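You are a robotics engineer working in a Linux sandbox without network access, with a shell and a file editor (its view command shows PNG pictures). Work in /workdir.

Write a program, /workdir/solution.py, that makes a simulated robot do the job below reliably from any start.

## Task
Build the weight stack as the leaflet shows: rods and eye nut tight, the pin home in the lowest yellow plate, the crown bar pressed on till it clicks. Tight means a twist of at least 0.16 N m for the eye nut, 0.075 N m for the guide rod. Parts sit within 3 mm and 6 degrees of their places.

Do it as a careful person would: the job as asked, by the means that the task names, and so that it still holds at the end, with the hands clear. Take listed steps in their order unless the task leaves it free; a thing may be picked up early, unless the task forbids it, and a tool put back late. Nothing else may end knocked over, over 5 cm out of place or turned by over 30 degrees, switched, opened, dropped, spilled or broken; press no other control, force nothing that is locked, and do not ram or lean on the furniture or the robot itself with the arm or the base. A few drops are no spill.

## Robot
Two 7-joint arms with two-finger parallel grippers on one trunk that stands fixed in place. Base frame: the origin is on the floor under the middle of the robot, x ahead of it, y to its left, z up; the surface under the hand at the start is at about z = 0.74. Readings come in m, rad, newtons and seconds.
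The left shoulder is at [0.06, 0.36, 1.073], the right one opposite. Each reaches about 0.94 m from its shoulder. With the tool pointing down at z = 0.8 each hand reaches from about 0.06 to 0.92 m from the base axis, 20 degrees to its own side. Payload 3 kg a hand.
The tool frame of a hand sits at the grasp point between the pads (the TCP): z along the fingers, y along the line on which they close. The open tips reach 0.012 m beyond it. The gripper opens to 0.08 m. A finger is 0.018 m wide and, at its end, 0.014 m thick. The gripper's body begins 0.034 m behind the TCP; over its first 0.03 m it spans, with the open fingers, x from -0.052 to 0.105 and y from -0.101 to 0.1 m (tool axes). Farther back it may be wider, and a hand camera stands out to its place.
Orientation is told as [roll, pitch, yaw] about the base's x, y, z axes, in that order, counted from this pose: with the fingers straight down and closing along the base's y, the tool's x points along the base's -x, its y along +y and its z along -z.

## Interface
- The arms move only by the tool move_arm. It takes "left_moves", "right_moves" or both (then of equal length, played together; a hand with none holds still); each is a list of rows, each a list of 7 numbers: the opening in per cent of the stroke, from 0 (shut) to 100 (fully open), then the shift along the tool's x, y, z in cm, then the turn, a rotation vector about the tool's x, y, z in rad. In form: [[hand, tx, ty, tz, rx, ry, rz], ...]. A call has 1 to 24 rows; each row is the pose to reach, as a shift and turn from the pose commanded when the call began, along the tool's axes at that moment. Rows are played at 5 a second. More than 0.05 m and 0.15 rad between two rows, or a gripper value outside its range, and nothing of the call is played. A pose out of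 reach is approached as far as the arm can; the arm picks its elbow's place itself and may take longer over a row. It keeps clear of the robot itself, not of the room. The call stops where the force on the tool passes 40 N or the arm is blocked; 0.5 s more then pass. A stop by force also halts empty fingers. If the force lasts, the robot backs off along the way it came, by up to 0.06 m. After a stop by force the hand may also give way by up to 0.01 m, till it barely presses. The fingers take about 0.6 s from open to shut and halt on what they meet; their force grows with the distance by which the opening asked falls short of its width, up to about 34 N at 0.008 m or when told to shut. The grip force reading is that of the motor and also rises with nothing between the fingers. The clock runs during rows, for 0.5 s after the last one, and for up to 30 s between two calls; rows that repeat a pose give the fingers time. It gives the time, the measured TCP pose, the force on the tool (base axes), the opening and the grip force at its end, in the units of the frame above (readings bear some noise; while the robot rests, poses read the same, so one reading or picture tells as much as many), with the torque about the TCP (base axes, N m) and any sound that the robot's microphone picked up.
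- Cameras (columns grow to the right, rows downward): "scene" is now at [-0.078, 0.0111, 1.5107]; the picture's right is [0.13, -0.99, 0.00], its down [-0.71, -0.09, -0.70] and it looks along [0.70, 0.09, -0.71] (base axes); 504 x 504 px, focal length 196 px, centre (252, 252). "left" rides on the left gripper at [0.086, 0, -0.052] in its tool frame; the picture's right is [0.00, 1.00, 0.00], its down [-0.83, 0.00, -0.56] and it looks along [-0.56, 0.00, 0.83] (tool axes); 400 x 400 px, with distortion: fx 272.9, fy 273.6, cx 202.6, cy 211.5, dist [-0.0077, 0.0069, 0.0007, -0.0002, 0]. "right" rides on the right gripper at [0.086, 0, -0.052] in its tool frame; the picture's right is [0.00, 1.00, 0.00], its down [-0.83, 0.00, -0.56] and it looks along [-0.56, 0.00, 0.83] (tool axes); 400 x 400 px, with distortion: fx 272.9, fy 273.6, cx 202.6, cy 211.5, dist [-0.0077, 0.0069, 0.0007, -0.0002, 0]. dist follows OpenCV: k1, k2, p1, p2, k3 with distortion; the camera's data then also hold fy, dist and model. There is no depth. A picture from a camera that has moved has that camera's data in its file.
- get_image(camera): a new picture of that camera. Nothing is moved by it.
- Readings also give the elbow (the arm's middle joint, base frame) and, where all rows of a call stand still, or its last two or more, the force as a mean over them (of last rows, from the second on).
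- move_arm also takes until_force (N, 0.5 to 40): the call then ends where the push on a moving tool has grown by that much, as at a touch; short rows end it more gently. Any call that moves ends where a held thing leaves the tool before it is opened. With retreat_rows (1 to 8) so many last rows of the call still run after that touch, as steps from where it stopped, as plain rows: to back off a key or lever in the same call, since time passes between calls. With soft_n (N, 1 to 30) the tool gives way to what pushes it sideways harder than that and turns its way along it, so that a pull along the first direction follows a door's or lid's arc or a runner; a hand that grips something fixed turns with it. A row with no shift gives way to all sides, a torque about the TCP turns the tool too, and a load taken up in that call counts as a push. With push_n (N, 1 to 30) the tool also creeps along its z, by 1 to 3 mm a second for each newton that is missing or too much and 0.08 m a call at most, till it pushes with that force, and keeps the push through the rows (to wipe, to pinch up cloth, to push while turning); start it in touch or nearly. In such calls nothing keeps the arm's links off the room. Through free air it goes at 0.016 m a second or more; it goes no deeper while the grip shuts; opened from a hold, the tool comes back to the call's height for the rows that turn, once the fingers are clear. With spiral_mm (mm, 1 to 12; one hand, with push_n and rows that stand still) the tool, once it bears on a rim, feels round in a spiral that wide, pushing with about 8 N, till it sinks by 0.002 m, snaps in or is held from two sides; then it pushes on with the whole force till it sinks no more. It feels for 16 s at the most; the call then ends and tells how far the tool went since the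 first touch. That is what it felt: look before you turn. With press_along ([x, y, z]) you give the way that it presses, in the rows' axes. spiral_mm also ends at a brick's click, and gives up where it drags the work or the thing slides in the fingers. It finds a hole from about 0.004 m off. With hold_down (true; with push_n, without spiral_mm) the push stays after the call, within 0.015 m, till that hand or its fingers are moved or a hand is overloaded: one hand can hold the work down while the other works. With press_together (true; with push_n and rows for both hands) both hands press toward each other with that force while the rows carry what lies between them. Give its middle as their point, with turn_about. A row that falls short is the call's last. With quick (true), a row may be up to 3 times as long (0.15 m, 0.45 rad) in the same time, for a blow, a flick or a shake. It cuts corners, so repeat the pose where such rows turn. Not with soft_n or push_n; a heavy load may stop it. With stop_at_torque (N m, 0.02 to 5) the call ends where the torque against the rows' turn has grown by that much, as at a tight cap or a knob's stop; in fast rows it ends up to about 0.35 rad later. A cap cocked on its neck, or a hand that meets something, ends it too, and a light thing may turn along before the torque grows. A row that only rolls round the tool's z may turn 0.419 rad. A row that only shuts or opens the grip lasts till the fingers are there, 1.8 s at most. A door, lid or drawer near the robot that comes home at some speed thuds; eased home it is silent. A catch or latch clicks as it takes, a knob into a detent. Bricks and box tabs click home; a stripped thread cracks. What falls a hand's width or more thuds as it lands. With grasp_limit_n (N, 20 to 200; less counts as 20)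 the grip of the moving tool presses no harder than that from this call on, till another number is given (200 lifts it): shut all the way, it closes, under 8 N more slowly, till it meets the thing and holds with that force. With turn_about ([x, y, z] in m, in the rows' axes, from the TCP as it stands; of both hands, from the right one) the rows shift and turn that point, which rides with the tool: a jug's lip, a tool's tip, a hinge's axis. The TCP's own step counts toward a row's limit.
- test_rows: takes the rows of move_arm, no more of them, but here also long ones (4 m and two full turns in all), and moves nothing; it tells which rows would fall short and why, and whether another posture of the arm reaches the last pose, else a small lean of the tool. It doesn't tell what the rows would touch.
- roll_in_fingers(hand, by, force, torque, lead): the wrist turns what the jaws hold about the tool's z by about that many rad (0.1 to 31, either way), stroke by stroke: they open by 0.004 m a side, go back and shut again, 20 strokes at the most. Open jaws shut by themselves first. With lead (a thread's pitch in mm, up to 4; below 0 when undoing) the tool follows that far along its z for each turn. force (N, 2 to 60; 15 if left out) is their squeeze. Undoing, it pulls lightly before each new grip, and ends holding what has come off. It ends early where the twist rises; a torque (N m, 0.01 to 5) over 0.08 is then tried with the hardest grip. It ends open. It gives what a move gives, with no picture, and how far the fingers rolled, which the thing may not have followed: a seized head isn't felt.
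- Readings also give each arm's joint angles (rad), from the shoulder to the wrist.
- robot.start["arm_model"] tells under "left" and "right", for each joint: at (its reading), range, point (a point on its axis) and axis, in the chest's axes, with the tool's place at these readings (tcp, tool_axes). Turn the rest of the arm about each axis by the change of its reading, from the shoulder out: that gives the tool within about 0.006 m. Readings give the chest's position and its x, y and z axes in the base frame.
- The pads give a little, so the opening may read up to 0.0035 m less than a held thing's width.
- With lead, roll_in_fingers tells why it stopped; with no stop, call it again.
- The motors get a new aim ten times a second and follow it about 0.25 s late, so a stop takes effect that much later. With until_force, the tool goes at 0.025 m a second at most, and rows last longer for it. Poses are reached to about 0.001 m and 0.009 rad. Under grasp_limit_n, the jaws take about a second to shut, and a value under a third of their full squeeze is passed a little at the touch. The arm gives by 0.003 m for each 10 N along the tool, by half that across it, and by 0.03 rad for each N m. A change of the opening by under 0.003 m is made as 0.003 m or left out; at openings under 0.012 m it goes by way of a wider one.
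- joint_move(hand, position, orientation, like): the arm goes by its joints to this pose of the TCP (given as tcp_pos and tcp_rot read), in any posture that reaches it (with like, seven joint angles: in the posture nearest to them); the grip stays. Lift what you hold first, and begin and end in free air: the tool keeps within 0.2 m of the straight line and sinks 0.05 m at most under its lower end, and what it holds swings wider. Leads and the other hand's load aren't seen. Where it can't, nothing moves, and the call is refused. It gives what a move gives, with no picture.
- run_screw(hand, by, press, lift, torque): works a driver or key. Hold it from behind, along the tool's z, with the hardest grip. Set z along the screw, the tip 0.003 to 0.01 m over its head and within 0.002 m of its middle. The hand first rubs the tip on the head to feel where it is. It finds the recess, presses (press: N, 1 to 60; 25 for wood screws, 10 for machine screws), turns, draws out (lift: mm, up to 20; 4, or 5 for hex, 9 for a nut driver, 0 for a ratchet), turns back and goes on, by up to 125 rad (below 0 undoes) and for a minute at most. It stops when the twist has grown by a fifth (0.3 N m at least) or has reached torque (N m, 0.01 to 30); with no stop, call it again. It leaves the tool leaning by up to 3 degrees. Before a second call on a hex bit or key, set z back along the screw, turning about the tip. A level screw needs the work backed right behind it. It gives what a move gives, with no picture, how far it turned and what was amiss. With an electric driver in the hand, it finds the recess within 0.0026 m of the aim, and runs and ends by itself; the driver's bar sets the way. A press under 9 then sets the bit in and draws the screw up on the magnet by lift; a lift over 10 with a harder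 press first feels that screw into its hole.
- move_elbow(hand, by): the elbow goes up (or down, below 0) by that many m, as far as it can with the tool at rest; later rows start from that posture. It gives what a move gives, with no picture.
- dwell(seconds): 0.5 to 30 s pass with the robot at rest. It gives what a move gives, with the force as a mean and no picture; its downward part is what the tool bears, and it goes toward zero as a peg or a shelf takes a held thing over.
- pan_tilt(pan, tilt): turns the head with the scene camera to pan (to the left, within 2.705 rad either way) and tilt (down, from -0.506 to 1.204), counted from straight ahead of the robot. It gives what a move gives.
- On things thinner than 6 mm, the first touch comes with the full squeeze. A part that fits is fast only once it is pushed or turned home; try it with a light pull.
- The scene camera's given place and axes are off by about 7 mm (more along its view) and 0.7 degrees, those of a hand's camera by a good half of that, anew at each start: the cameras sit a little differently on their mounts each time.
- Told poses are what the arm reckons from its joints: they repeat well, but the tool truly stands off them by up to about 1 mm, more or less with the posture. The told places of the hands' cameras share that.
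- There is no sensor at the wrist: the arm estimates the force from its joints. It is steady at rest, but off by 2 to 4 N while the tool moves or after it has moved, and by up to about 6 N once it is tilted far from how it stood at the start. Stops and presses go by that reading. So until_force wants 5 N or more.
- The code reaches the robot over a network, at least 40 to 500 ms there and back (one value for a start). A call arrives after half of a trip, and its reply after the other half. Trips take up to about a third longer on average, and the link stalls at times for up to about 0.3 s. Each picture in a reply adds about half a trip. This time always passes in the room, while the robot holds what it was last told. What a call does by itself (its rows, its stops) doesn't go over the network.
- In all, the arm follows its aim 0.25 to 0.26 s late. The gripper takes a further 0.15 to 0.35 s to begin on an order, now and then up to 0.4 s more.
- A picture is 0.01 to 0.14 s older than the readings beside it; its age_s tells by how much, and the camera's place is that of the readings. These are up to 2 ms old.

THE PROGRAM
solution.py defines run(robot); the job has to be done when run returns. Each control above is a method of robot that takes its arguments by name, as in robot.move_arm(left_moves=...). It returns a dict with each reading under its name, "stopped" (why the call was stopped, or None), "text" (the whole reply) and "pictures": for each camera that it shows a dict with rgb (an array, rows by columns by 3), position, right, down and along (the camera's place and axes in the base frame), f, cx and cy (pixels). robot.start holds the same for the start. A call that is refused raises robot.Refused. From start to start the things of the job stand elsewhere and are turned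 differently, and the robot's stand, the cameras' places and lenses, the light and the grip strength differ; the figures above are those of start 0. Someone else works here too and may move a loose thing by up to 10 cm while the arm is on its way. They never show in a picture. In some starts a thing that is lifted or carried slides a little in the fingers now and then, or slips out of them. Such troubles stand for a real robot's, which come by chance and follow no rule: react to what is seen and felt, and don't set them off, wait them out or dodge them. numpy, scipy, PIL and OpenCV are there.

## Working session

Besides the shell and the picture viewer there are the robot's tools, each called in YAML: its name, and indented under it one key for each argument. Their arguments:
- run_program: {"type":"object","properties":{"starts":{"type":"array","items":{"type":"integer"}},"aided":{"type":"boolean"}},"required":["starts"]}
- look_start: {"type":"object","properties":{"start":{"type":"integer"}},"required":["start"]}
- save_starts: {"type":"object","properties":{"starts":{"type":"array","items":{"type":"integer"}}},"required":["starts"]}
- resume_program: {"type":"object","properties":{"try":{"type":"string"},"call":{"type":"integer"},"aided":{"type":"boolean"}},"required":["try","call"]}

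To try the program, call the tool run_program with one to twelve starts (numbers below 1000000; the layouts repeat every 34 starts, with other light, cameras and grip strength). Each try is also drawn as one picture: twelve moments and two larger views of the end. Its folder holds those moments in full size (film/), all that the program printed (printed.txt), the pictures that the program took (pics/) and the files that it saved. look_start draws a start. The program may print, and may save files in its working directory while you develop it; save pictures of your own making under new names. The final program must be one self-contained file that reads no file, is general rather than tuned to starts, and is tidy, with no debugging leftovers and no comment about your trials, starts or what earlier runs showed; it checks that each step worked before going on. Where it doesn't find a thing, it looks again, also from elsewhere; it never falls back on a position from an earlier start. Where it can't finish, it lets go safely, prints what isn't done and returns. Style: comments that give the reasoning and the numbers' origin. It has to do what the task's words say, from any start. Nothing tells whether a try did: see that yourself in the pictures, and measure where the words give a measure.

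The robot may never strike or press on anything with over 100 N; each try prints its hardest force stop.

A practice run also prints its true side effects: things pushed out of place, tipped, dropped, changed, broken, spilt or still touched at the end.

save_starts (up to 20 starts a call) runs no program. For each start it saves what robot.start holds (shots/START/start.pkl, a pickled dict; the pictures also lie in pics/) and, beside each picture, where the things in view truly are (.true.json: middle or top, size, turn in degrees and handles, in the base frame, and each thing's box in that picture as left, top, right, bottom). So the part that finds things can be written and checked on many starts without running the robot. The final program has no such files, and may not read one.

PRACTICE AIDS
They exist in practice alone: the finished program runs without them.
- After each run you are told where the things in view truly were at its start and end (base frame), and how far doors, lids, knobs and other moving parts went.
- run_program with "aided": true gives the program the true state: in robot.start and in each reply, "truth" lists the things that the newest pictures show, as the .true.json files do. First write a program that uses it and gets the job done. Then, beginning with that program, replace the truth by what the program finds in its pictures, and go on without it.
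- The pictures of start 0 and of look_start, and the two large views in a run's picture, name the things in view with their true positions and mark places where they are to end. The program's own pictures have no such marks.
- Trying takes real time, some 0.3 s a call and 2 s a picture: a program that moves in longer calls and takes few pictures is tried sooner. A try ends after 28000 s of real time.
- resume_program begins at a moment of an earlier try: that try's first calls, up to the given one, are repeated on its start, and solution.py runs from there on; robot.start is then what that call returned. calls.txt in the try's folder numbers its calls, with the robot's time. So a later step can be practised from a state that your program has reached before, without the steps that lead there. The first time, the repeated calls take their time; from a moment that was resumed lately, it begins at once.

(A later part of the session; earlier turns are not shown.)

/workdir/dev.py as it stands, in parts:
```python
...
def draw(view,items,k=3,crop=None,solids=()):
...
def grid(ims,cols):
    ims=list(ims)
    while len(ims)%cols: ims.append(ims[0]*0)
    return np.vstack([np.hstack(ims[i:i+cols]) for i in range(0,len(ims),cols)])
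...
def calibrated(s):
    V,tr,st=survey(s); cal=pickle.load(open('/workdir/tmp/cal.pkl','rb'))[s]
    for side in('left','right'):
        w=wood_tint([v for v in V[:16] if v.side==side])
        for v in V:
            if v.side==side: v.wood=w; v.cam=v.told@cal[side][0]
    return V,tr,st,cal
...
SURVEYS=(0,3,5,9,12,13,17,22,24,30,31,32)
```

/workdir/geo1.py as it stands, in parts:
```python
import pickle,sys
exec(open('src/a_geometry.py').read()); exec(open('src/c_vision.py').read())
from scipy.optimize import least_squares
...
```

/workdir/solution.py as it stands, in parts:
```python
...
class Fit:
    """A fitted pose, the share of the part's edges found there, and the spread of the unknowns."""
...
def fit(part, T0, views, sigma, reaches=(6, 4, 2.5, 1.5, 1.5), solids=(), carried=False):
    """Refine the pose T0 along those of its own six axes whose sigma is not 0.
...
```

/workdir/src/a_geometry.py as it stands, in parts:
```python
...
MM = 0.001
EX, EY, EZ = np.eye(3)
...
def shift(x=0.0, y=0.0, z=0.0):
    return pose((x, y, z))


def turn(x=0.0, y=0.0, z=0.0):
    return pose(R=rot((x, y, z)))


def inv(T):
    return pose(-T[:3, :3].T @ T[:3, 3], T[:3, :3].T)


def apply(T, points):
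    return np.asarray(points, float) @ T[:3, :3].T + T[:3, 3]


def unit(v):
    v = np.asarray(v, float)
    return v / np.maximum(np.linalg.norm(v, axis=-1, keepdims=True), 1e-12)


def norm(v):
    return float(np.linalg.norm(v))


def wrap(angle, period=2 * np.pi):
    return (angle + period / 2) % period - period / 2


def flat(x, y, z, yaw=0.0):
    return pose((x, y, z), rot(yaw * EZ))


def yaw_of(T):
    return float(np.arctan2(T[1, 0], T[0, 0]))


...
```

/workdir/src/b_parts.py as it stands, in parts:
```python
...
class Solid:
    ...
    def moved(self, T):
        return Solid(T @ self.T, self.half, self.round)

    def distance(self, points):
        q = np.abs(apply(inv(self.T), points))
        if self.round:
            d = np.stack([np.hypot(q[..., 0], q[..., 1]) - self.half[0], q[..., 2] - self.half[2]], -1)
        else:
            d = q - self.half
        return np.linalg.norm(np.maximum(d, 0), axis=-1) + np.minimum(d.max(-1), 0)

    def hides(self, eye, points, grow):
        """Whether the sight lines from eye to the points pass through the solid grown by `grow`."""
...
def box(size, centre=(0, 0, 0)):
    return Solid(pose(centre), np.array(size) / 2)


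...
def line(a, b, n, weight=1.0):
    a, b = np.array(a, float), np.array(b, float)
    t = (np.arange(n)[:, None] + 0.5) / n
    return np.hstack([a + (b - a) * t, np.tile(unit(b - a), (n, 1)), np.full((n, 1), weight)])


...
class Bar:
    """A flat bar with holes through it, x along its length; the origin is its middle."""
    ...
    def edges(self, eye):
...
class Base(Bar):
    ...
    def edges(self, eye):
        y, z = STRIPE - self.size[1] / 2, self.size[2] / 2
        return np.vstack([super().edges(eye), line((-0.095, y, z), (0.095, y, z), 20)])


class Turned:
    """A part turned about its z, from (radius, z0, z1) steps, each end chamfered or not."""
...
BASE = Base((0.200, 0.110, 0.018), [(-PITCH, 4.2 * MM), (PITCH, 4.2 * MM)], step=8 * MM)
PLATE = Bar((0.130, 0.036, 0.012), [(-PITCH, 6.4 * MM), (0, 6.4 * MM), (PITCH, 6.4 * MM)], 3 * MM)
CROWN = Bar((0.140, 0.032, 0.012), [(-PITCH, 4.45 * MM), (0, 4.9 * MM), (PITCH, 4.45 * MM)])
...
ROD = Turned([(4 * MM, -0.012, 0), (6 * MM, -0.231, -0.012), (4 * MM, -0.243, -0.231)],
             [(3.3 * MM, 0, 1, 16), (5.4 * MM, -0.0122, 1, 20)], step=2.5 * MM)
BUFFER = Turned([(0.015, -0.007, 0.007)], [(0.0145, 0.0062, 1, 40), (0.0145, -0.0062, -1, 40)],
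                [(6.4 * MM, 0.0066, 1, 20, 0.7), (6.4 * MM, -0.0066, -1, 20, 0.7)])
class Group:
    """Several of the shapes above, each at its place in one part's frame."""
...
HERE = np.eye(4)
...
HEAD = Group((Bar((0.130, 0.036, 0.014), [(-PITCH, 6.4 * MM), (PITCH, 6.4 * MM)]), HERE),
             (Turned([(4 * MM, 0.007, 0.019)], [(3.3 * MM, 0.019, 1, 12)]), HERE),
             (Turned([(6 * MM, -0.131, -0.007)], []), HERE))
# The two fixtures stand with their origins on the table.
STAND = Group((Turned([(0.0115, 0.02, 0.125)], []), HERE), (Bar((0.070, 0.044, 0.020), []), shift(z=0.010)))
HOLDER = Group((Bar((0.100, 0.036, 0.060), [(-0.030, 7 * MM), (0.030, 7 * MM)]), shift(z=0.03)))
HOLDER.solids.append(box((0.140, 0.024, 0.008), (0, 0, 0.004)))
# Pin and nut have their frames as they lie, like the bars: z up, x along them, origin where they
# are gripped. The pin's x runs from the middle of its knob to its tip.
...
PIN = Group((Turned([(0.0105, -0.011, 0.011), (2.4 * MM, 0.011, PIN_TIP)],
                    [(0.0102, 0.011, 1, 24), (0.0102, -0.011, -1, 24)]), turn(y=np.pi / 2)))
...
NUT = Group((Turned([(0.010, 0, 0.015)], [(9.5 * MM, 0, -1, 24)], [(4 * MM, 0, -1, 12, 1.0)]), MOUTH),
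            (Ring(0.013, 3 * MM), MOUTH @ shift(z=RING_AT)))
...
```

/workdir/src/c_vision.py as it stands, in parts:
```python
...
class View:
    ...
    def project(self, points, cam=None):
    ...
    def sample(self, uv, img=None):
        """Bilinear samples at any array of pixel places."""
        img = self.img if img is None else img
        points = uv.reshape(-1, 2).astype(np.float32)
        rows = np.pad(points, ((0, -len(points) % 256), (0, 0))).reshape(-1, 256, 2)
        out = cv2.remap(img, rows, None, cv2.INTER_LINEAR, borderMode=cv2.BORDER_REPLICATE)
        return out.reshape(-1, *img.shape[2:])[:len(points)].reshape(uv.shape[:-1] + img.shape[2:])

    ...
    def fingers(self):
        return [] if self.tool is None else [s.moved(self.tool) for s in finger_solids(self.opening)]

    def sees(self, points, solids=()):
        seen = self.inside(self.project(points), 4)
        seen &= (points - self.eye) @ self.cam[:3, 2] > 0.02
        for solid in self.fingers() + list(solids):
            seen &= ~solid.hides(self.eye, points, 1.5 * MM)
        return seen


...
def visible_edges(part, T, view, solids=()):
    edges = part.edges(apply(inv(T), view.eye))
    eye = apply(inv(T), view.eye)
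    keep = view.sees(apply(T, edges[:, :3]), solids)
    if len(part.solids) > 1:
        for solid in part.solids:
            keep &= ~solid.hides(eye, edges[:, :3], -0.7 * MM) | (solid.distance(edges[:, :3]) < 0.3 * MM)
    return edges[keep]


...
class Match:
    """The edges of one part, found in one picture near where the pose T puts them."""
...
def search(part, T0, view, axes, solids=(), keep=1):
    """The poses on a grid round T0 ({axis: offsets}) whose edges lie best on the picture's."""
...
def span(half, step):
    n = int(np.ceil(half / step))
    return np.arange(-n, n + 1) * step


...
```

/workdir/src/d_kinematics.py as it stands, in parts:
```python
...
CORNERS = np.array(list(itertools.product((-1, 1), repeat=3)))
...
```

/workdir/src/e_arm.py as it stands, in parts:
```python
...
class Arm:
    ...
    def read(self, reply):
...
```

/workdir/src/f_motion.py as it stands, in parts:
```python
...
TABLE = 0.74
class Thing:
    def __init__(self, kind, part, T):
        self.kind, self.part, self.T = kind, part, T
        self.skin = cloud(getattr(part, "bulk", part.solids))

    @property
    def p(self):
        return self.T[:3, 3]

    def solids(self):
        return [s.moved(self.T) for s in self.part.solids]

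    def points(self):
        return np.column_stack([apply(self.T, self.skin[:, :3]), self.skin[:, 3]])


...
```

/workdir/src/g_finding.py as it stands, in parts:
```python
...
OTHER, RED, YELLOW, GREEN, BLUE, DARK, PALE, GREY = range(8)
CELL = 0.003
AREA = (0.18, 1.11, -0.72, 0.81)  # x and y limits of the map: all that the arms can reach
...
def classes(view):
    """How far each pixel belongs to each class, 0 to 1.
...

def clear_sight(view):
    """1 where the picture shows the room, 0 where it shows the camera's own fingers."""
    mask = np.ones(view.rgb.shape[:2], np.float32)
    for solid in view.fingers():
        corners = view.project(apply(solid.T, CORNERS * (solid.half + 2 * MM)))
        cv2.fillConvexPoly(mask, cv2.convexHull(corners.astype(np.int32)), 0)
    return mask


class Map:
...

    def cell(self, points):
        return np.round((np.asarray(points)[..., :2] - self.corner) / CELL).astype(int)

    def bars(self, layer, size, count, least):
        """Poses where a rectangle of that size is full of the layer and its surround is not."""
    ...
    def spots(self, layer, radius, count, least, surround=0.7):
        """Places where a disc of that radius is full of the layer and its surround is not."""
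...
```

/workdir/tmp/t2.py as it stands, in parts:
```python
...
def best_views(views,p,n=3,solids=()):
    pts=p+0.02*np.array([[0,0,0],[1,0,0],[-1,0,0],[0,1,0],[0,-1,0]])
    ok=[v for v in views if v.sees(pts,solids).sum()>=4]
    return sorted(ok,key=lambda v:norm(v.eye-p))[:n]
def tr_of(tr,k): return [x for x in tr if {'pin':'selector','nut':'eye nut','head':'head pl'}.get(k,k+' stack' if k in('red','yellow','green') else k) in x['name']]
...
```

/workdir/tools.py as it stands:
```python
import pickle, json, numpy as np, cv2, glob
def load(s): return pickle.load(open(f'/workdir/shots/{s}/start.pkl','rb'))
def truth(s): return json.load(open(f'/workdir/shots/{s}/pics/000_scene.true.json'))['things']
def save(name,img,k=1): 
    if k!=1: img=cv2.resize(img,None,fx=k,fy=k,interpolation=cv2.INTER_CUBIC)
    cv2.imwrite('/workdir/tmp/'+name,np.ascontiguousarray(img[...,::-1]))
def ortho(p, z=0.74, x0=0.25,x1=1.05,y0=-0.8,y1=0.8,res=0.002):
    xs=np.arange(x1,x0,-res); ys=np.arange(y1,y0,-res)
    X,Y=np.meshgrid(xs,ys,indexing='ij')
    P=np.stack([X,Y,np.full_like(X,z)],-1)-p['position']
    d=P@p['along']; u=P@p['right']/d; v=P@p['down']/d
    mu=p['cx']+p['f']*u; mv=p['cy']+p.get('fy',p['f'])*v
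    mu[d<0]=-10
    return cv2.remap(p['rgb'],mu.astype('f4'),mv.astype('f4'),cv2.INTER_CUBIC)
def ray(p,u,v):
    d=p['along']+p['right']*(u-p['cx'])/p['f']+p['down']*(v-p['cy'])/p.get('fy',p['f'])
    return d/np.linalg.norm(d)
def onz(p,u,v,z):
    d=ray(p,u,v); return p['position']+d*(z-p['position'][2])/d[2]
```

```bash
cd /workdir; cat > tmp/t4.py <<'EOF'
exec(open('tmp/t2.py').read().split("if __name__")[0])
RACKED=Group((HOLDER,HERE),*[(ROD,shift(x=x,z=.255)) for x in(-.03,.03)])
for s in SURVEYS:
    V,tr,st,cal=calibrated(s); t0=time.time(); V=V[:16]; print(s,end=' ')
    for k,part,z,z0,c,size in(('head',HEAD,.883,.876,DARK,(.13,.036)),('guide',RACKED,.80,.74,GREY,(.1,.036))):
        M=Map(V,z); o=[]
        for T in M.bars(M.share[...,c],size,5,.2):
            vs=best_views(V,T[:3,3],4); T[2,3]=z0
            f=fit(part,T,vs,[.005,.005,0,0,0,.1],(8,5,3,1.5))
            c0=np.mean([x['centre'][:2] for x in tr_of(tr,k)],0)
            o.append((round(f.share,2),round(norm(f.T[:2,3]-c0)*1000),round(np.degrees(wrap(yaw_of(f.T)-np.pi/2,np.pi)),1)))
        print(k,o[0],max([x[0] for x in o[1:]]+[0]),end='; ')
    M=Map(V,.748); o=[]
    for p in M.spots(M.share[...,GREY],.015,25,.15,1.):
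        vs=best_views(V,p,2)
        if not vs: continue
        f=max((fit(NUT,flat(p[0],p[1],.7515,a)@shift(x=-.01),vs,[.005,.005,0,0,0,.2],(4,2,1.5)) for a in np.arange(12)*np.pi/6),key=lambda f:f.share)
        o.append((round(f.share,2),len(o),round(min([norm((f.T@shift(x=.015))[:2,3]-x['centre'][:2]) for x in tr_of(tr,'nut')]+[9])*1000)))
    print(sorted(o)[::-1][:4],[(x['yaw'],x['tilt']) for x in tr_of(tr,'nut')],round(time.time()-t0,1))
EOF
python3 tmp/t4.py
```

```text
0 head (0.71, 1, np.float64(-0.0)) 0.23; guide (0.23, 466, np.float64(0.5)) 0.25; [(0.61, 15, 326), (0.58, 12, 351), (0.57, 8, 428), (0.53, 6, 2)] [(84.0, 104)] 4.1
3 head (0.18, 1095, np.float64(-4.1)) 0.72; 
numpy/_core/fromnumeric.py:3860: RuntimeWarning: Mean of empty slice.
  return _methods._mean(a, axis=axis, dtype=dtype,
numpy/_core/_methods.py:144: RuntimeWarning: invalid value encountered in scalar divide
  ret = ret.dtype.type(ret / rcount)
Traceback (most recent call last):
  File "/workdir/tmp/t4.py", line 11, in <module>
    o.append((round(f.share,2),round(norm(f.T[:2,3]-c0)*1000),round(np.degrees(wrap(yaw_of(f.T)-np.pi/2,np.pi)),1)))
                               ~~~~~^^^^^^^^^^^^^^^^^^^^^^^^^
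ValueError: cannot convert float NaN to integer
```

```bash
cd /workdir; cat > tmp/t5.py <<'EOF'
exec(open('tmp/t2.py').read().split("if __name__")[0])
ims=[]
for s in (0,3,9,24):
    V,tr,st,cal=calibrated(s); V=V[:16]
    M=Map(V,.80); a=M.share[...,GREY]
    M0=Map(V,.745)
    ims.append(np.hstack([a[::-1,::-1],M0.free[::-1,::-1]]))
save('a.png',np.dstack([np.vstack(ims)*255]*3).astype('u1'))
EOF
python3 tmp/t5.py
```

```text
(no output)
```

View /workdir/tmp/a.png

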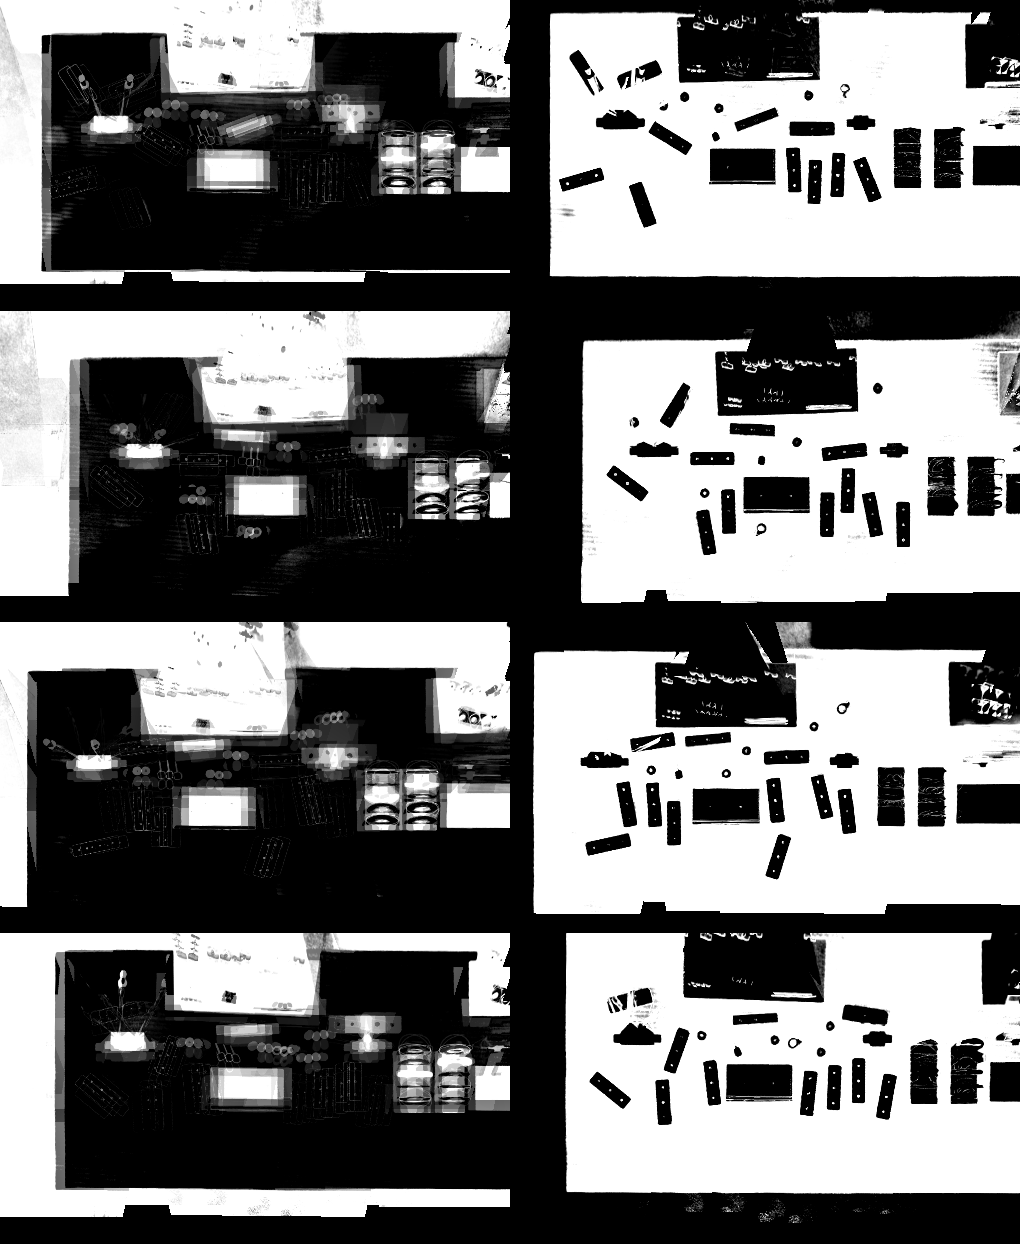

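```bash
cd /workdir; python3 - <<'EOF'
s=open('src/g_finding.py').read()
a=s.index("def clear_sight"); b=s.index("    def cell(")
s=s[:a]+'''def clear_sight(view, solids):
    """1 where the picture is free of the camera's own fingers and of the given solids."""
    mask = np.ones(view.rgb.shape[:2], np.float32)
    for solid in view.fingers() + list(solids):
        corners = apply(solid.T, CORNERS * (solid.half + 2 * MM))
        if ((corners - view.eye) @ view.cam[:3, 2]).min() > 0.005:
            cv2.fillConvexPoly(mask, cv2.convexHull(view.project(corners).astype(np.int32)), 0)
    return mask


class Map:
    """The colour classes on the level z, averaged over the views that see each cell."""

    def __init__(self, views, z, area=AREA, solids=()):
        self.corner = np.array(area[::2])
        xs, ys = np.arange(area[0], area[1], CELL), np.arange(area[2], area[3], CELL)
        self.points = np.stack(np.meshgrid(xs, ys, [z], indexing="ij"), -1)[:, :, 0]
        total = np.zeros((len(xs), len(ys), 8), np.float32)
        weights = np.zeros((len(xs), len(ys)), np.float32)
        for view in views:
            sight = self.points - view.eye
            near = sight @ view.cam[:3, 2] > 0.68 * np.linalg.norm(sight, axis=-1)
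            if not near.any():
                continue
            uv = view.project(self.points[near])
            # Steep views count most: they show the least of a thing's sides and shadow.
            weight = view.inside(uv) * view.sample(uv, clear_sight(view, solids)) * unit(sight[near])[:, 2] ** 4
            total[near] += view.sample(uv, classes(view)) * weight[:, None]
            weights[near] += weight
        self.seen = weights > 0.02
        self.share = total / np.maximum(weights, 0.02)[..., None]

    def covered(self, things, margin):
        """The cells within margin of the things' outlines."""
        mask = np.zeros(self.seen.shape, np.uint8)
        for solid in (s for thing in things for s in thing.solids()):
            corners = self.cell(apply(solid.T, CORNERS * (solid.half + margin)))
            cv2.fillConvexPoly(mask, cv2.convexHull(corners[:, ::-1].astype(np.int32)), 1)
        return mask > 0

'''+s[b:]
s+='''

def best_views(views, p, count=3, solids=()):
    """The nearest views that show the place p."""
    around = p + 0.02 * np.array([[0, 0, 0], EX, -EX, EY, -EY])
    return sorted((v for v in views if v.sees(around, solids).sum() >= 3), key=lambda v: norm(v.eye - p))[:count]


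def solids_of(things):
    return [s for thing in things for s in thing.solids()]


def find_base(views):
    """The large grey plate with a yellow stripe along one side; the stripe tells its front."""
    chart = Map(views, TABLE + BASE.size[2])
    yellow = cv2.dilate(chart.share[..., YELLOW], np.ones((7, 7)))
    stripe = line((-0.09, -0.052, 0), (0.09, -0.052, 0), 20)[:, :3]

    def striped(T):
        i, j = np.clip(chart.cell(apply(T, stripe)), 0, np.array(yellow.shape) - 1).T
        return np.median(yellow[i, j])

    poses = [T @ shift(z=-BASE.size[2] / 2) @ turn(z=a)
             for T in chart.bars(chart.share[..., GREY], BASE.size, 4, 0.3) for a in (0, np.pi)]
    return max((T for T in poses if striped(T) > 0.08), key=striped, default=None)


def find_fixture(views, part, origin, top, size, colour):
    """A tall thing, by its top face of that size and colour; `origin` and `top` are heights."""
    chart, best = Map(views, top), Fit(None)
    for T in chart.bars(chart.share[..., colour], size, 15, 0.15):
        near = best_views(views, T[:3, 3], 4)
        if near:
            T = search(part, shift(z=origin - top) @ T, near[0],
                       {0: span(0.009, 0.0015), 1: span(0.012, 0.0015), 5: span(0.09, 0.045)})[0]
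            best = max(best, fit(part, T, near, ON_TABLE), key=lambda f: f.share)
        if best.share > 0.6:
            break
    return best.T if best.share > 0.45 else None


ON_TABLE = np.array([0.005, 0.005, 0, 0, 0, 0.1])  # what is unknown of a thing that lies flat


class Kind:
    """A kind of loose part: its model, colour class, resting height, and how it is gripped."""

    def __init__(self, name, part, colour, count, height, width, squeeze=0.0):
        self.name, self.part, self.colour, self.count = name, part, colour, count
        self.height, self.width, self.squeeze = height, width, squeeze
        self.unknown = ON_TABLE * (1, 1, 1, 1, 1, part is not BUFFER)


# A buffer is rubber: jaws set 3.5 mm under its width hold it with 5 N and leave its hole round.
KINDS = {k.name: k for k in (
    Kind("red", PLATE, RED, 4, 0.006, 0.036), Kind("yellow", PLATE, YELLOW, 3, 0.006, 0.036),
    Kind("green", PLATE, GREEN, 3, 0.006, 0.036), Kind("crown", CROWN, PALE, 1, 0.006, 0.032),
    Kind("buffer", BUFFER, DARK, 4, 0.007, 0.030, 0.0265), Kind("pin", PIN, BLUE, 1, 0.0105, 0.021),
    Kind("nut", NUT, GREY, 1, 0.0115, 0.020))}


def guesses(chart, kind, free):
    """For each blob of the kind's colour and size on the free cells, the poses that it may have."""
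    layer, z = chart.share[..., kind.colour] * free, TABLE + kind.height
    if isinstance(kind.part, Bar):
        layer = layer + 0.3 * ~chart.seen * cv2.dilate(layer, np.ones((21, 21)))
        return [[flat(*T[:2, 3], z, yaw_of(T))] for T in chart.bars(layer, kind.part.size, kind.count + 2, 0.2)]
    if kind.part is BUFFER:
        return [[flat(*p[:2], z)] for p in chart.spots(layer, 0.014, kind.count + 3, 0.25)]
    back = 0.012 if kind.part is NUT else 0  # the nut's blob lies between its collar and its ring
    spots = chart.spots(layer, 0.011 + back / 3, 4, 0.15)
    return [[flat(*p[:2], z, a) @ shift(x=-back) for a in np.arange(16) * np.pi / 8] for p in spots]


def find_loose(views, kinds, known, area=AREA):
    """The parts of these kinds that lie on the table apart from the known things, best first."""
    tall = solids_of(t for t in known if t.top > TABLE + 0.03)
    chart = Map(views, TABLE + 0.011, area, tall)
    free, found = ~chart.covered(known, 0.002), []
    for kind in kinds:
        fits = []
        for poses in guesses(chart, kind, free):
            near = best_views(views, poses[0][:3, 3], 3, tall)
            scale = max(1, 0.25 / norm(near[0].eye - poses[0][:3, 3])) if near else 1
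            rough = [fit(kind.part, T, near[:2], kind.unknown, (5 * scale, 3 * scale, 2), tall) for T in poses]
            fits.append(fit(kind.part, max(rough, key=lambda f: f.share).T, near, kind.unknown, (3, 2, 1.5), tall))
        new = []
        for f in sorted(fits, key=lambda f: -f.share):
            # True parts show 0.6 to 1 of their edges, look-alikes under 0.5.
            if f.share > (0.45 if kind.part is NUT else 0.55) and all(norm(f.T[:3, 3] - t.p) > 0.02 for t in new):
                new.append(Thing(kind.name, kind.part, f.T))
                new[-1].share = f.share
        found += new[:kind.count]
        free &= ~chart.covered(new[:kind.count], 0.008)
    return found


class Clutter:
    """Things that are no part of the job, as upright blocks on their footprints."""

    def __init__(self, solids):
        self.solids = solids


def find_clutter(views, known):
    """The table's outline, and what stands on it besides the known things.

    The racks of the kit next door are 0.11 m tall. The leaflets, large and pale, lean back by 31
    degrees from their front edge and reach 0.27 m.
    """
    chart = Map(views, TABLE + 0.004, solids=solids_of(t for t in known if t.top > TABLE + 0.03))

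    def opened(mask, n):
        return cv2.morphologyEx(mask.astype(np.uint8), cv2.MORPH_OPEN, np.ones((n, n)))

    def blobs(mask):
        return [c[:, 0, ::-1] * CELL + chart.corner
                for c in cv2.findContours(mask, cv2.RETR_EXTERNAL, cv2.CHAIN_APPROX_SIMPLE)[0]]

    wood = opened(chart.seen & (chart.share[..., OTHER] < 0.3), 15)
    outline = max(blobs(wood), key=lambda c: cv2.contourArea(c.astype(np.float32)))
    low, high = outline.min(0), outline.max(0)
    on_table = ((chart.points[..., :2] > low + 0.02) & (chart.points[..., :2] < high - 0.02)).all(-1)
    taken = opened((chart.share[..., OTHER] > 0.55) & on_table & ~chart.covered(known, 0.012), 5)
    taken = opened(cv2.morphologyEx(taken, cv2.MORPH_CLOSE, np.ones((5, 5))), 15)
    things = []
    for blob in blobs(taken):
        (x, y), (a, b), degrees = cv2.minAreaRect(blob.astype(np.float32))
        yaw = wrap(np.radians(degrees), np.pi / 2)
        a, b = (a, b) if abs(wrap(np.radians(degrees) - yaw, np.pi)) < 0.1 else (b, a)
        T = flat(x, y, TABLE, yaw)
        inside = (np.abs(apply(inv(T), chart.points)[..., :2]) < (a / 2, b / 2)).all(-1)
        if x + a / 2 > high[0] - 0.06 and a > 0.08:
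            sheet = box((0.01, b + 0.01, 0.31), (0, 0, 0.155)).moved(shift(x=-a / 2) @ turn(y=0.5))
            solids = [sheet, box((a, b + 0.01, 0.02))]
        else:
            solids = [box((a + 0.012, b + 0.012, 0.115), (0, 0, 0.0575))]
        things.append(Thing("clutter", Clutter(solids), T))
    return (low, high), things
'''
open('src/g_finding.py','w').write(s)
s=open('src/f_motion.py').read()
s=s.replace('''    def solids(self):
        return [s.moved(self.T) for s in self.part.solids]
''','''    @property
    def top(self):
        return self.points()[:, 2].max()

    def solids(self):
        return [s.moved(self.T) for s in self.part.solids]
''')
open('src/f_motion.py','w').write(s)
s=open('src/b_parts.py').read()
s=s.replace("# Pin and nut have","RACKED = [shift(x=x, z=0.255) for x in (-0.030, 0.030)]  # where the rods stand in their holder\nFULL_HOLDER = Group((HOLDER, HERE), *[(ROD, T) for T in RACKED])\n# Pin and nut have")
open('src/b_parts.py','w').write(s)
EOF
cat > tmp/t6.py <<'EOF'
exec(open('dev.py').read())
def world(s):
    V,tr,st,cal=calibrated(s); V=V[:16]
    W=[Thing('base',BASE,cal['left'][1])]
    H=find_fixture(V,HEAD,.876,.883,(.13,.036),DARK); Ho=find_fixture(V,FULL_HOLDER,.74,.80,(.1,.036),GREY)
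    W+=[Thing('head',HEAD,H),Thing('stand',STAND,shift(z=-.136)@H),Thing('holder',HOLDER,Ho)]+[Thing('rod',ROD,Ho@T) for T in RACKED]
    W+=find_loose(V,[k for k in KINDS.values() if k.name!='nut'],W)
    tb,cl=find_clutter(V,W); W+=cl
    W+=find_loose(V,[KINDS['nut']],W)
    return W,tb,V,tr
def plan_view(W,bg=None,k=1):
    im=np.zeros((310*k,510*k,3),'u1') if bg is None else cv2.resize(bg,None,fx=k,fy=k)
    col=dict(red=(255,60,60),yellow=(255,255,0),green=(0,255,0),clutter=(255,0,255),nut=(0,255,255),pin=(80,80,255))
    for t in W:
        for so in t.solids():
            c=(apply(so.T,CORNERS*so.half)[:,:2]-AREA[::2])/CELL*k
            cv2.polylines(im,[cv2.convexHull(c[:,::-1].round().astype('i4'))],True,col.get(t.kind,(255,160,0)),1)
    return im[::-1,::-1]
if __name__=='__main__':
    ims=[]
    for s in SURVEYS:
        t0=time.time(); W,tb,V,tr=world(s); b=W[0].p
        print(s,len(W),'head',(W[1].p-b)[:2].round(3),'holder',(W[3].p-b)[:2].round(3),'missing',[k for k in KINDS if sum(t.kind==k for t in W)!=KINDS[k].count],'min',round(min(t.share for t in W if t.kind in KINDS and t.kind!='nut'),2),'nut',[(round(t.share,2),round(1000*norm((t.T@shift(x=.015))[:2,3]-x['centre'][:2]))) for t in W if t.kind=='nut' for x in tr_of(tr,'nut')],np.r_[tb[0]-b[:2],tb[1]-b[:2]].round(2),round(time.time()-t0))
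        M=Map(V,.744,solids=solids_of(t for t in W[:6] if t.top>.77))
        ims.append(plan_view(W,np.dstack([M.share[...,0]*150]*3).astype('u1')))
    save('a.png',grid(ims,3))
EOF
python3 tmp/t6.py
```

```text
0 28 head [ 0.135 -0.354] holder [0.135 0.366] missing [] min 0.73 nut [(0.74, 3)] [-0.33 -0.83  0.46  0.57] 6
3 26 head [ 0.136 -0.355] holder [0.135 0.365] missing [] min 0.76 nut [(0.74, 0)] [-0.32 -0.73  0.46  0.58] 6Traceback (most recent call last):
  File "/workdir/tmp/t6.py", line 22, in <module>
    t0=time.time(); W,tb,V,tr=world(s); b=W[0].p
                              ~~~~~^^^
  File "/workdir/tmp/t6.py", line 6, in world
    W+=[Thing('head',HEAD,H),Thing('stand',STAND,shift(z=-.136)@H),Thing('holder',HOLDER,Ho)]+[Thing('rod',ROD,Ho@T) for T in RACKED]
                                                 ~~~~~~~~~~~~~~^~
ValueError: matmul: Input operand 1 does not have enough dimensions (has 0, gufunc core with signature (n?,k),(k,m?)->(n?,m?) requires 1)
```

View /workdir/tmp/a.png

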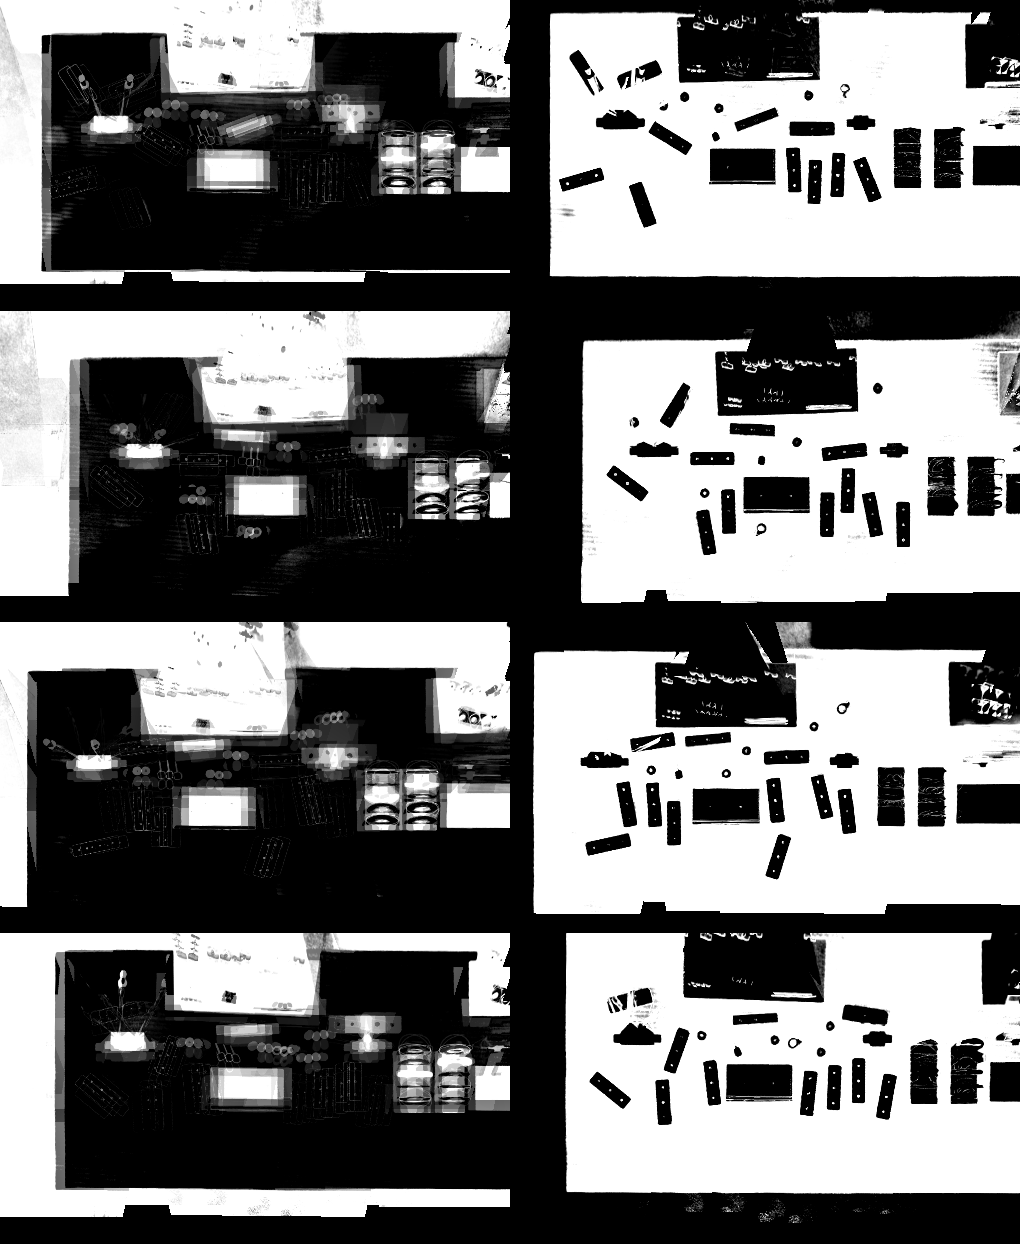

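```bash
cd /workdir; cat > tmp/t7.py <<'EOF'
exec(open('dev.py').read())
ims=[]
for s in SURVEYS:
    V,tr,st,cal=calibrated(s); V=V[:16]; h=np.array(tr_of(tr,'head')[0]['centre']); T0=flat(h[0],h[1],.876,np.pi/2)
    M=Map(V,.883); C=M.bars(M.share[...,DARK],(.13,.036),15,.15)
    d=[norm(T[:2,3]-h[:2]) for T in C]; k=int(np.argmin(d)); near=best_views(V,T0[:3,3],4)
    f=fit(HEAD,T0,near,ON_TABLE)
    print(s,k,round(d[k]*1000),round(np.degrees(yaw_of(C[k]))),round(f.share,2),[round(Match(HEAD,f.T,v,1.5).hits/Match(HEAD,f.T,v,1.5).total,2) for v in near],find_fixture(V,HEAD,.876,.883,(.13,.036),DARK) is not None)
    if s in(5,24): ims+=[draw(v,[(HEAD,f.T)],crop=330) for v in near]
save('a.png',grid(ims,4))
EOF
python3 tmp/t7.py
```

```text
0 0 4 90 0.7 [0.77, 0.82, 0.62, 0.54] True
3 4 2 90 0.73 [0.74, 0.69, 0.78, 0.68] True
5 5 353 90 0.6 [0.72, 0.64, 0.8, 0.43] False
9 9 4 90 0.66 [0.81, 0.82, 0.68, 0.31] True
12 1 1 90 0.75 [0.77, 0.78, 0.77, 0.65] True
13 3 3 90 0.78 [0.79, 0.77] True
17 13 399 80 0.69 [0.72, 0.64, 0.73, 0.7] False
22 0 1 90 0.69 [0.83, 0.71, 0.61, 0.53] True
24 0 3 90 0.74 [0.75, 0.81, 0.64] True
30 0 3 90 0.76 [0.87, 0.74, 0.64] True
31 4 4 90 0.72 [0.8, 0.72, 0.59] True
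32 0 4 90 0.73 [0.82, 0.76, 0.57] True
```

View /workdir/tmp/a.png

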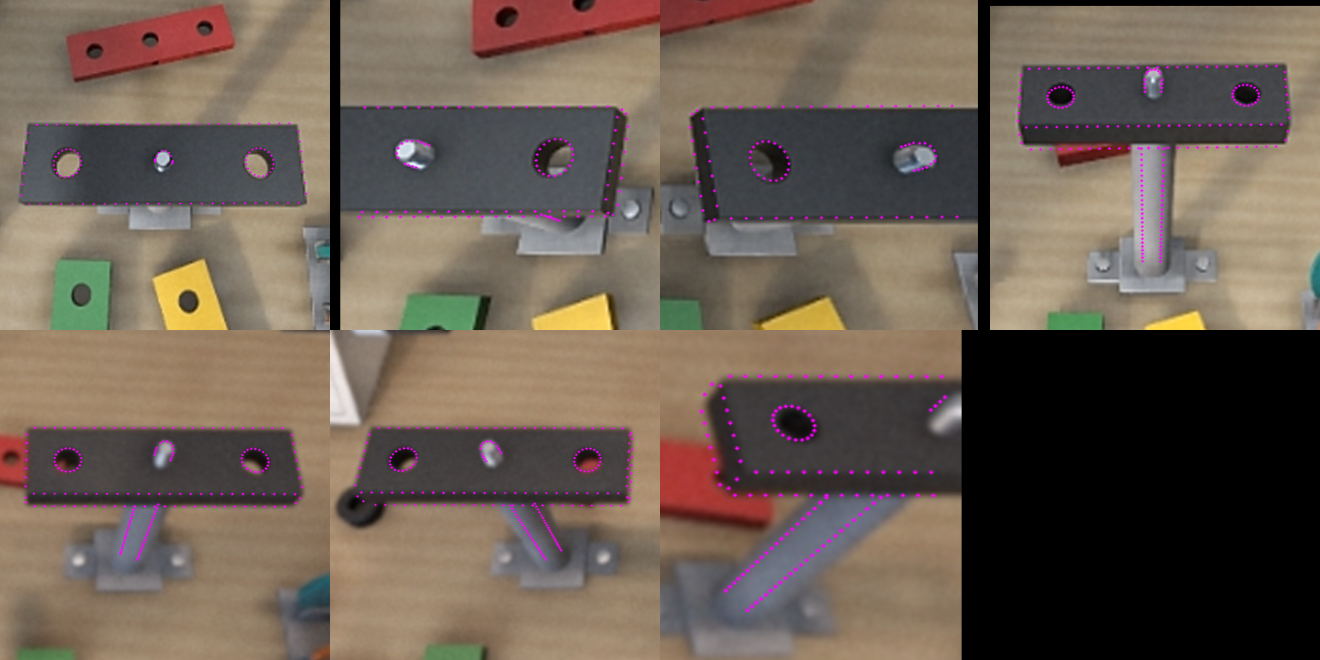

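```bash
cd /workdir; python3 - <<'EOF'
s=open('src/b_parts.py').read()
s=s.replace("FULL_HOLDER =","PERCHED = shift(z=0.136)  # where the head plate rests in its stand\nFULL_STAND = Group((STAND, HERE), (HEAD, PERCHED))\nFULL_HOLDER =")
s=s.replace('''STAND = Group((Turned([(0.0115, 0.02, 0.125)], []), HERE), (Bar((0.070, 0.044, 0.020), []), shift(z=0.010)))''','''STAND = Group((Turned([(0.0115, 0.02, 0.129)], []), HERE))
STAND.solids += [box((0.044, 0.044, 0.014), (0, 0, 0.007)), box((0.084, 0.024, 0.008), (0, 0, 0.004))]''')
open('src/b_parts.py','w').write(s)
s=open('src/c_vision.py').read()
s=s.replace("keep &= ~solid.hides(eye, edges[:, :3], -0.7 * MM) | (solid.distance(edges[:, :3]) < 0.3 * MM)","keep &= ~solid.hides(eye, edges[:, :3], -0.7 * MM) | (np.abs(solid.distance(edges[:, :3])) < 0.8 * MM)")
open('src/c_vision.py','w').write(s)
s=open('src/g_finding.py').read()
s=s.replace('''def find_fixture(views, part, origin, top, size, colour):
    """A tall thing, by its top face of that size and colour; `origin` and `top` are heights."""
    chart, best = Map(views, top), Fit(None)
    for T in chart.bars(chart.share[..., colour], size, 15, 0.15):''','''def find_fixture(views, part, height, size):
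    """A tall thing on the table, by the grey face of that size at that height."""
    chart, best = Map(views, TABLE + height), Fit(None)
    for T in chart.bars(chart.share[..., GREY], size, 25, 0.15):''').replace("shift(z=origin - top)","shift(z=-height)")
open('src/g_finding.py','w').write(s)
s=open('tmp/t6.py').read()
s=s.replace("H=find_fixture(V,HEAD,.876,.883,(.13,.036),DARK); Ho=find_fixture(V,FULL_HOLDER,.74,.80,(.1,.036),GREY)","H=find_fixture(V,FULL_STAND,.143,(.13,.036))@PERCHED; Ho=find_fixture(V,FULL_HOLDER,.06,(.1,.036))")
open('tmp/t6.py','w').write(s)
EOF
python3 tmp/t6.py
```

```text
0 28 head [ 0.135 -0.354] holder [0.135 0.366] missing [] min 0.73 nut [(0.74, 3)] [-0.33 -0.83  0.46  0.57] 6
3 26 head [ 0.136 -0.355] holder [0.135 0.365] missing [] min 0.76 nut [(0.74, 0)] [-0.32 -0.73  0.46  0.58] 6
5 26 head [ 0.135 -0.355] holder [0.135 0.365] missing [] min 0.71 nut [] [-0.33 -0.68  0.47  0.58] 6
9 28 head [ 0.137 -0.356] holder [0.135 0.364] missing [] min 0.69 nut [] [-0.32 -0.88  0.47  0.57] 6
12 28 head [ 0.135 -0.357] holder [0.135 0.365] missing [] min 0.75 nut [(0.79, 1)] [-0.33 -0.83  0.46  0.58] 7
13 28 head [ 0.137 -0.355] holder [0.135 0.365] missing [] min 0.9 nut [(0.49, 734)] [-0.33 -0.78  0.45  0.58] 6
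17 28 head [ 0.135 -0.354] holder [0.135 0.365] missing [] min 0.78 nut [(0.72, 1)] [-0.32 -0.78  0.47  0.58] 6
22 28 head [ 0.136 -0.356] holder [0.135 0.365] missing [] min 0.85 nut [(0.66, 2)] [-0.33 -0.83  0.46  0.58] 6
24 28 head [ 0.134 -0.355] holder [0.135 0.365] missing [] min 0.82 nut [(0.76, 0)] [-0.33 -0.78  0.45  0.57] 6
30 25 head [ 0.134 -0.355] holder [0.135 0.365] missing ['nut'] min 0.8 nut [] [-0.33 -0.73  0.45  0.58] 6
31 28 head [ 0.136 -0.356] holder [0.135 0.365] missing [] min 0.81 nut [(0.47, 715)] [-0.33 -0.78  0.45  0.58] 6
32 28 head [ 0.135 -0.356] holder [0.135 0.365] missing [] min 0.84 nut [] [-0.33 -0.88  0.46  0.58] 6
```

View /workdir/tmp/a.png

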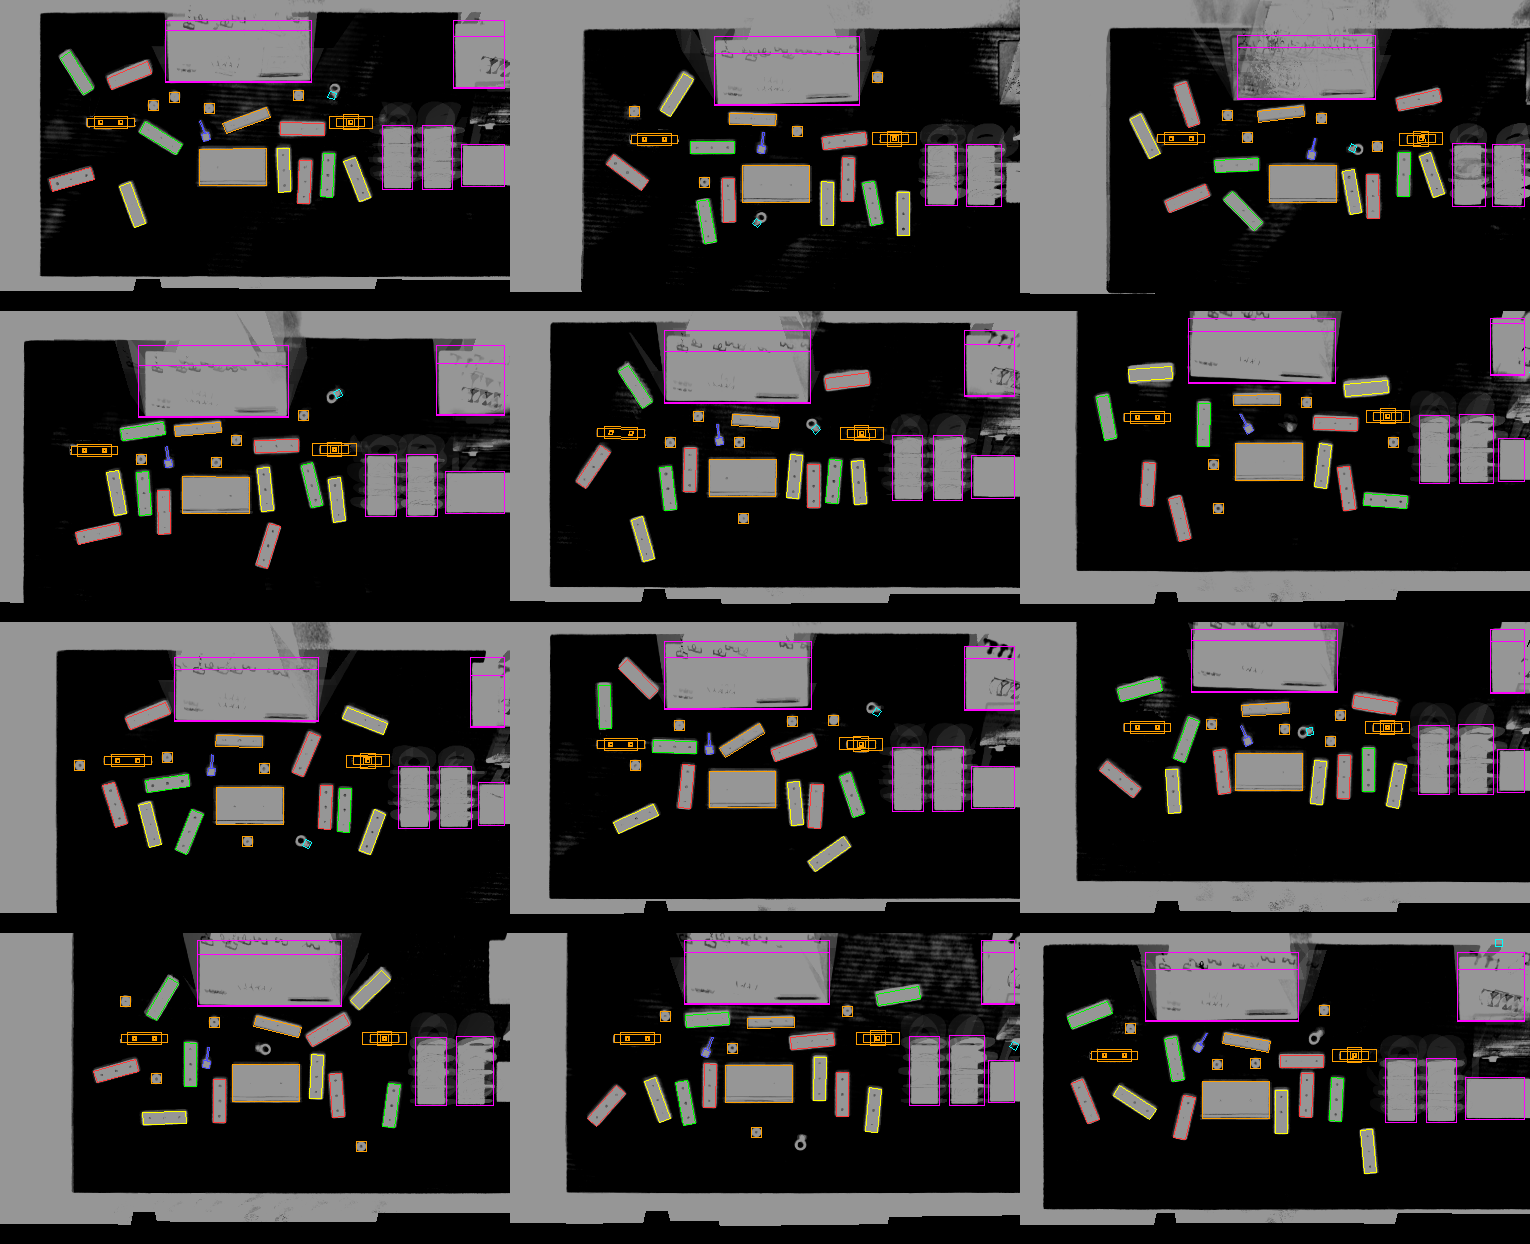

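```bash
cd /workdir; python3 - <<'EOF'
s=open('src/g_finding.py').read()
s=s.replace("spots = chart.spots(layer, 0.011 + back / 3, 4, 0.15)","spots = chart.spots(layer, 0.011 + back / 3, 6, 0.15)")
s=s.replace("free, found = ~chart.covered(known, 0.002), []","free = ~chart.covered(known, 0.004) & ~chart.covered([t for t in known if t.kind == \"clutter\"], 0.015)\n    found = []")
s=s.replace('Kind("nut", NUT, GREY','Kind("nut", NUT, OTHER')
s=s.replace("    return (low, high), things","    return (low[0], high[0], low[1], high[1]), things")
open('src/g_finding.py','w').write(s)
s=open('tmp/t6.py').read()
s=s.replace("W+=find_loose(V,[KINDS['nut']],W)","W+=find_loose(V,[KINDS['nut']],W,(tb[0]+.02,tb[1]-.06,H[1,3]-.12,tb[3]-.02))")
s=s.replace(",np.r_[tb[0]-b[:2],tb[1]-b[:2]].round(2)","").replace("'head',(W[1].p-b)[:2].round(3),'holder',(W[3].p-b)[:2].round(3),","[round(t.share,2) for t in W if t.kind=='nut'],")
s=s.replace("        M=Map(V,.744","        pickle.dump(([(t.kind,t.T,[(x.T,x.half) for x in t.part.solids]) for t in W],tb),open(f'tmp/w{s}.pkl','wb'))\n        M=Map(V,.744")
open('tmp/t6.py','w').write(s)
EOF
python3 tmp/t6.py
```

```text
0 28 [0.78] missing [] min 0.73 nut [(0.78, 1)] 7
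3 26 [0.6] missing [] min 0.76 nut [(0.6, 6)] 6
5 26 [0.61] missing [] min 0.71 nut [] 7
9 28 [0.86] missing [] min 0.69 nut [] 6
12 28 [0.78] missing [] min 0.75 nut [(0.78, 1)] 7
13 28 [0.52] missing [] min 0.9 nut [(0.52, 391)] 7
17 28 [0.71] missing [] min 0.78 nut [(0.71, 1)] 6
22 28 [0.72] missing [] min 0.85 nut [(0.72, 1)] 6
24 28 [0.77] missing [] min 0.82 nut [(0.77, 1)] 7
30 26 [0.74] missing [] min 0.8 nut [(0.74, 0)] 6
31 28 [0.8] missing [] min 0.81 nut [(0.8, 0)] 7
32 28 [0.54] missing [] min 0.84 nut [] 6
```

```bash
cd /workdir; cat > tmp/t8.py <<'EOF'
exec(open('dev.py').read())
ims=[]
for s in (13,32,3,5):
    V,tr,st,cal=calibrated(s); W,tb=pickle.load(open(f'tmp/w{s}.pkl','rb')); T=W[-1][1]
    if s==13:
        x=tr_of(tr,'nut')[0]; print(x); 
        fs=[fit(NUT,flat(*x['centre'][:2],.7515,a)@shift(x=-.015),best_views(V[:16],np.array(x['centre'])),ON_TABLE) for a in np.arange(16)*np.pi/8]; f=max(fs,key=lambda f:f.share); print(f.share)
        ims+=[draw(v,[(NUT,T)],crop=200) for v in best_views(V[:16],T[:3,3],2)]; T=f.T
        ims+=[draw(v,[(NUT,T)],crop=200) for v in best_views(V,T[:3,3],4)]; continue
    vs=best_views(V,T[:3,3],6); ims+=[draw(v,[(NUT,T)],crop=200) for v in (vs*6)[:6]]
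save('a.png',grid(ims,6))
EOF
python3 tmp/t8.py
```

```text
{'name': 'eye nut', 'centre': [0.758, -0.002, 0.763], 'size': [0.036, 0.021, 0.046], 'yaw': -106.0, 'tilt': 0, 'foot_top_z': [0.74, 0.786]}
0.46190476190476193
```

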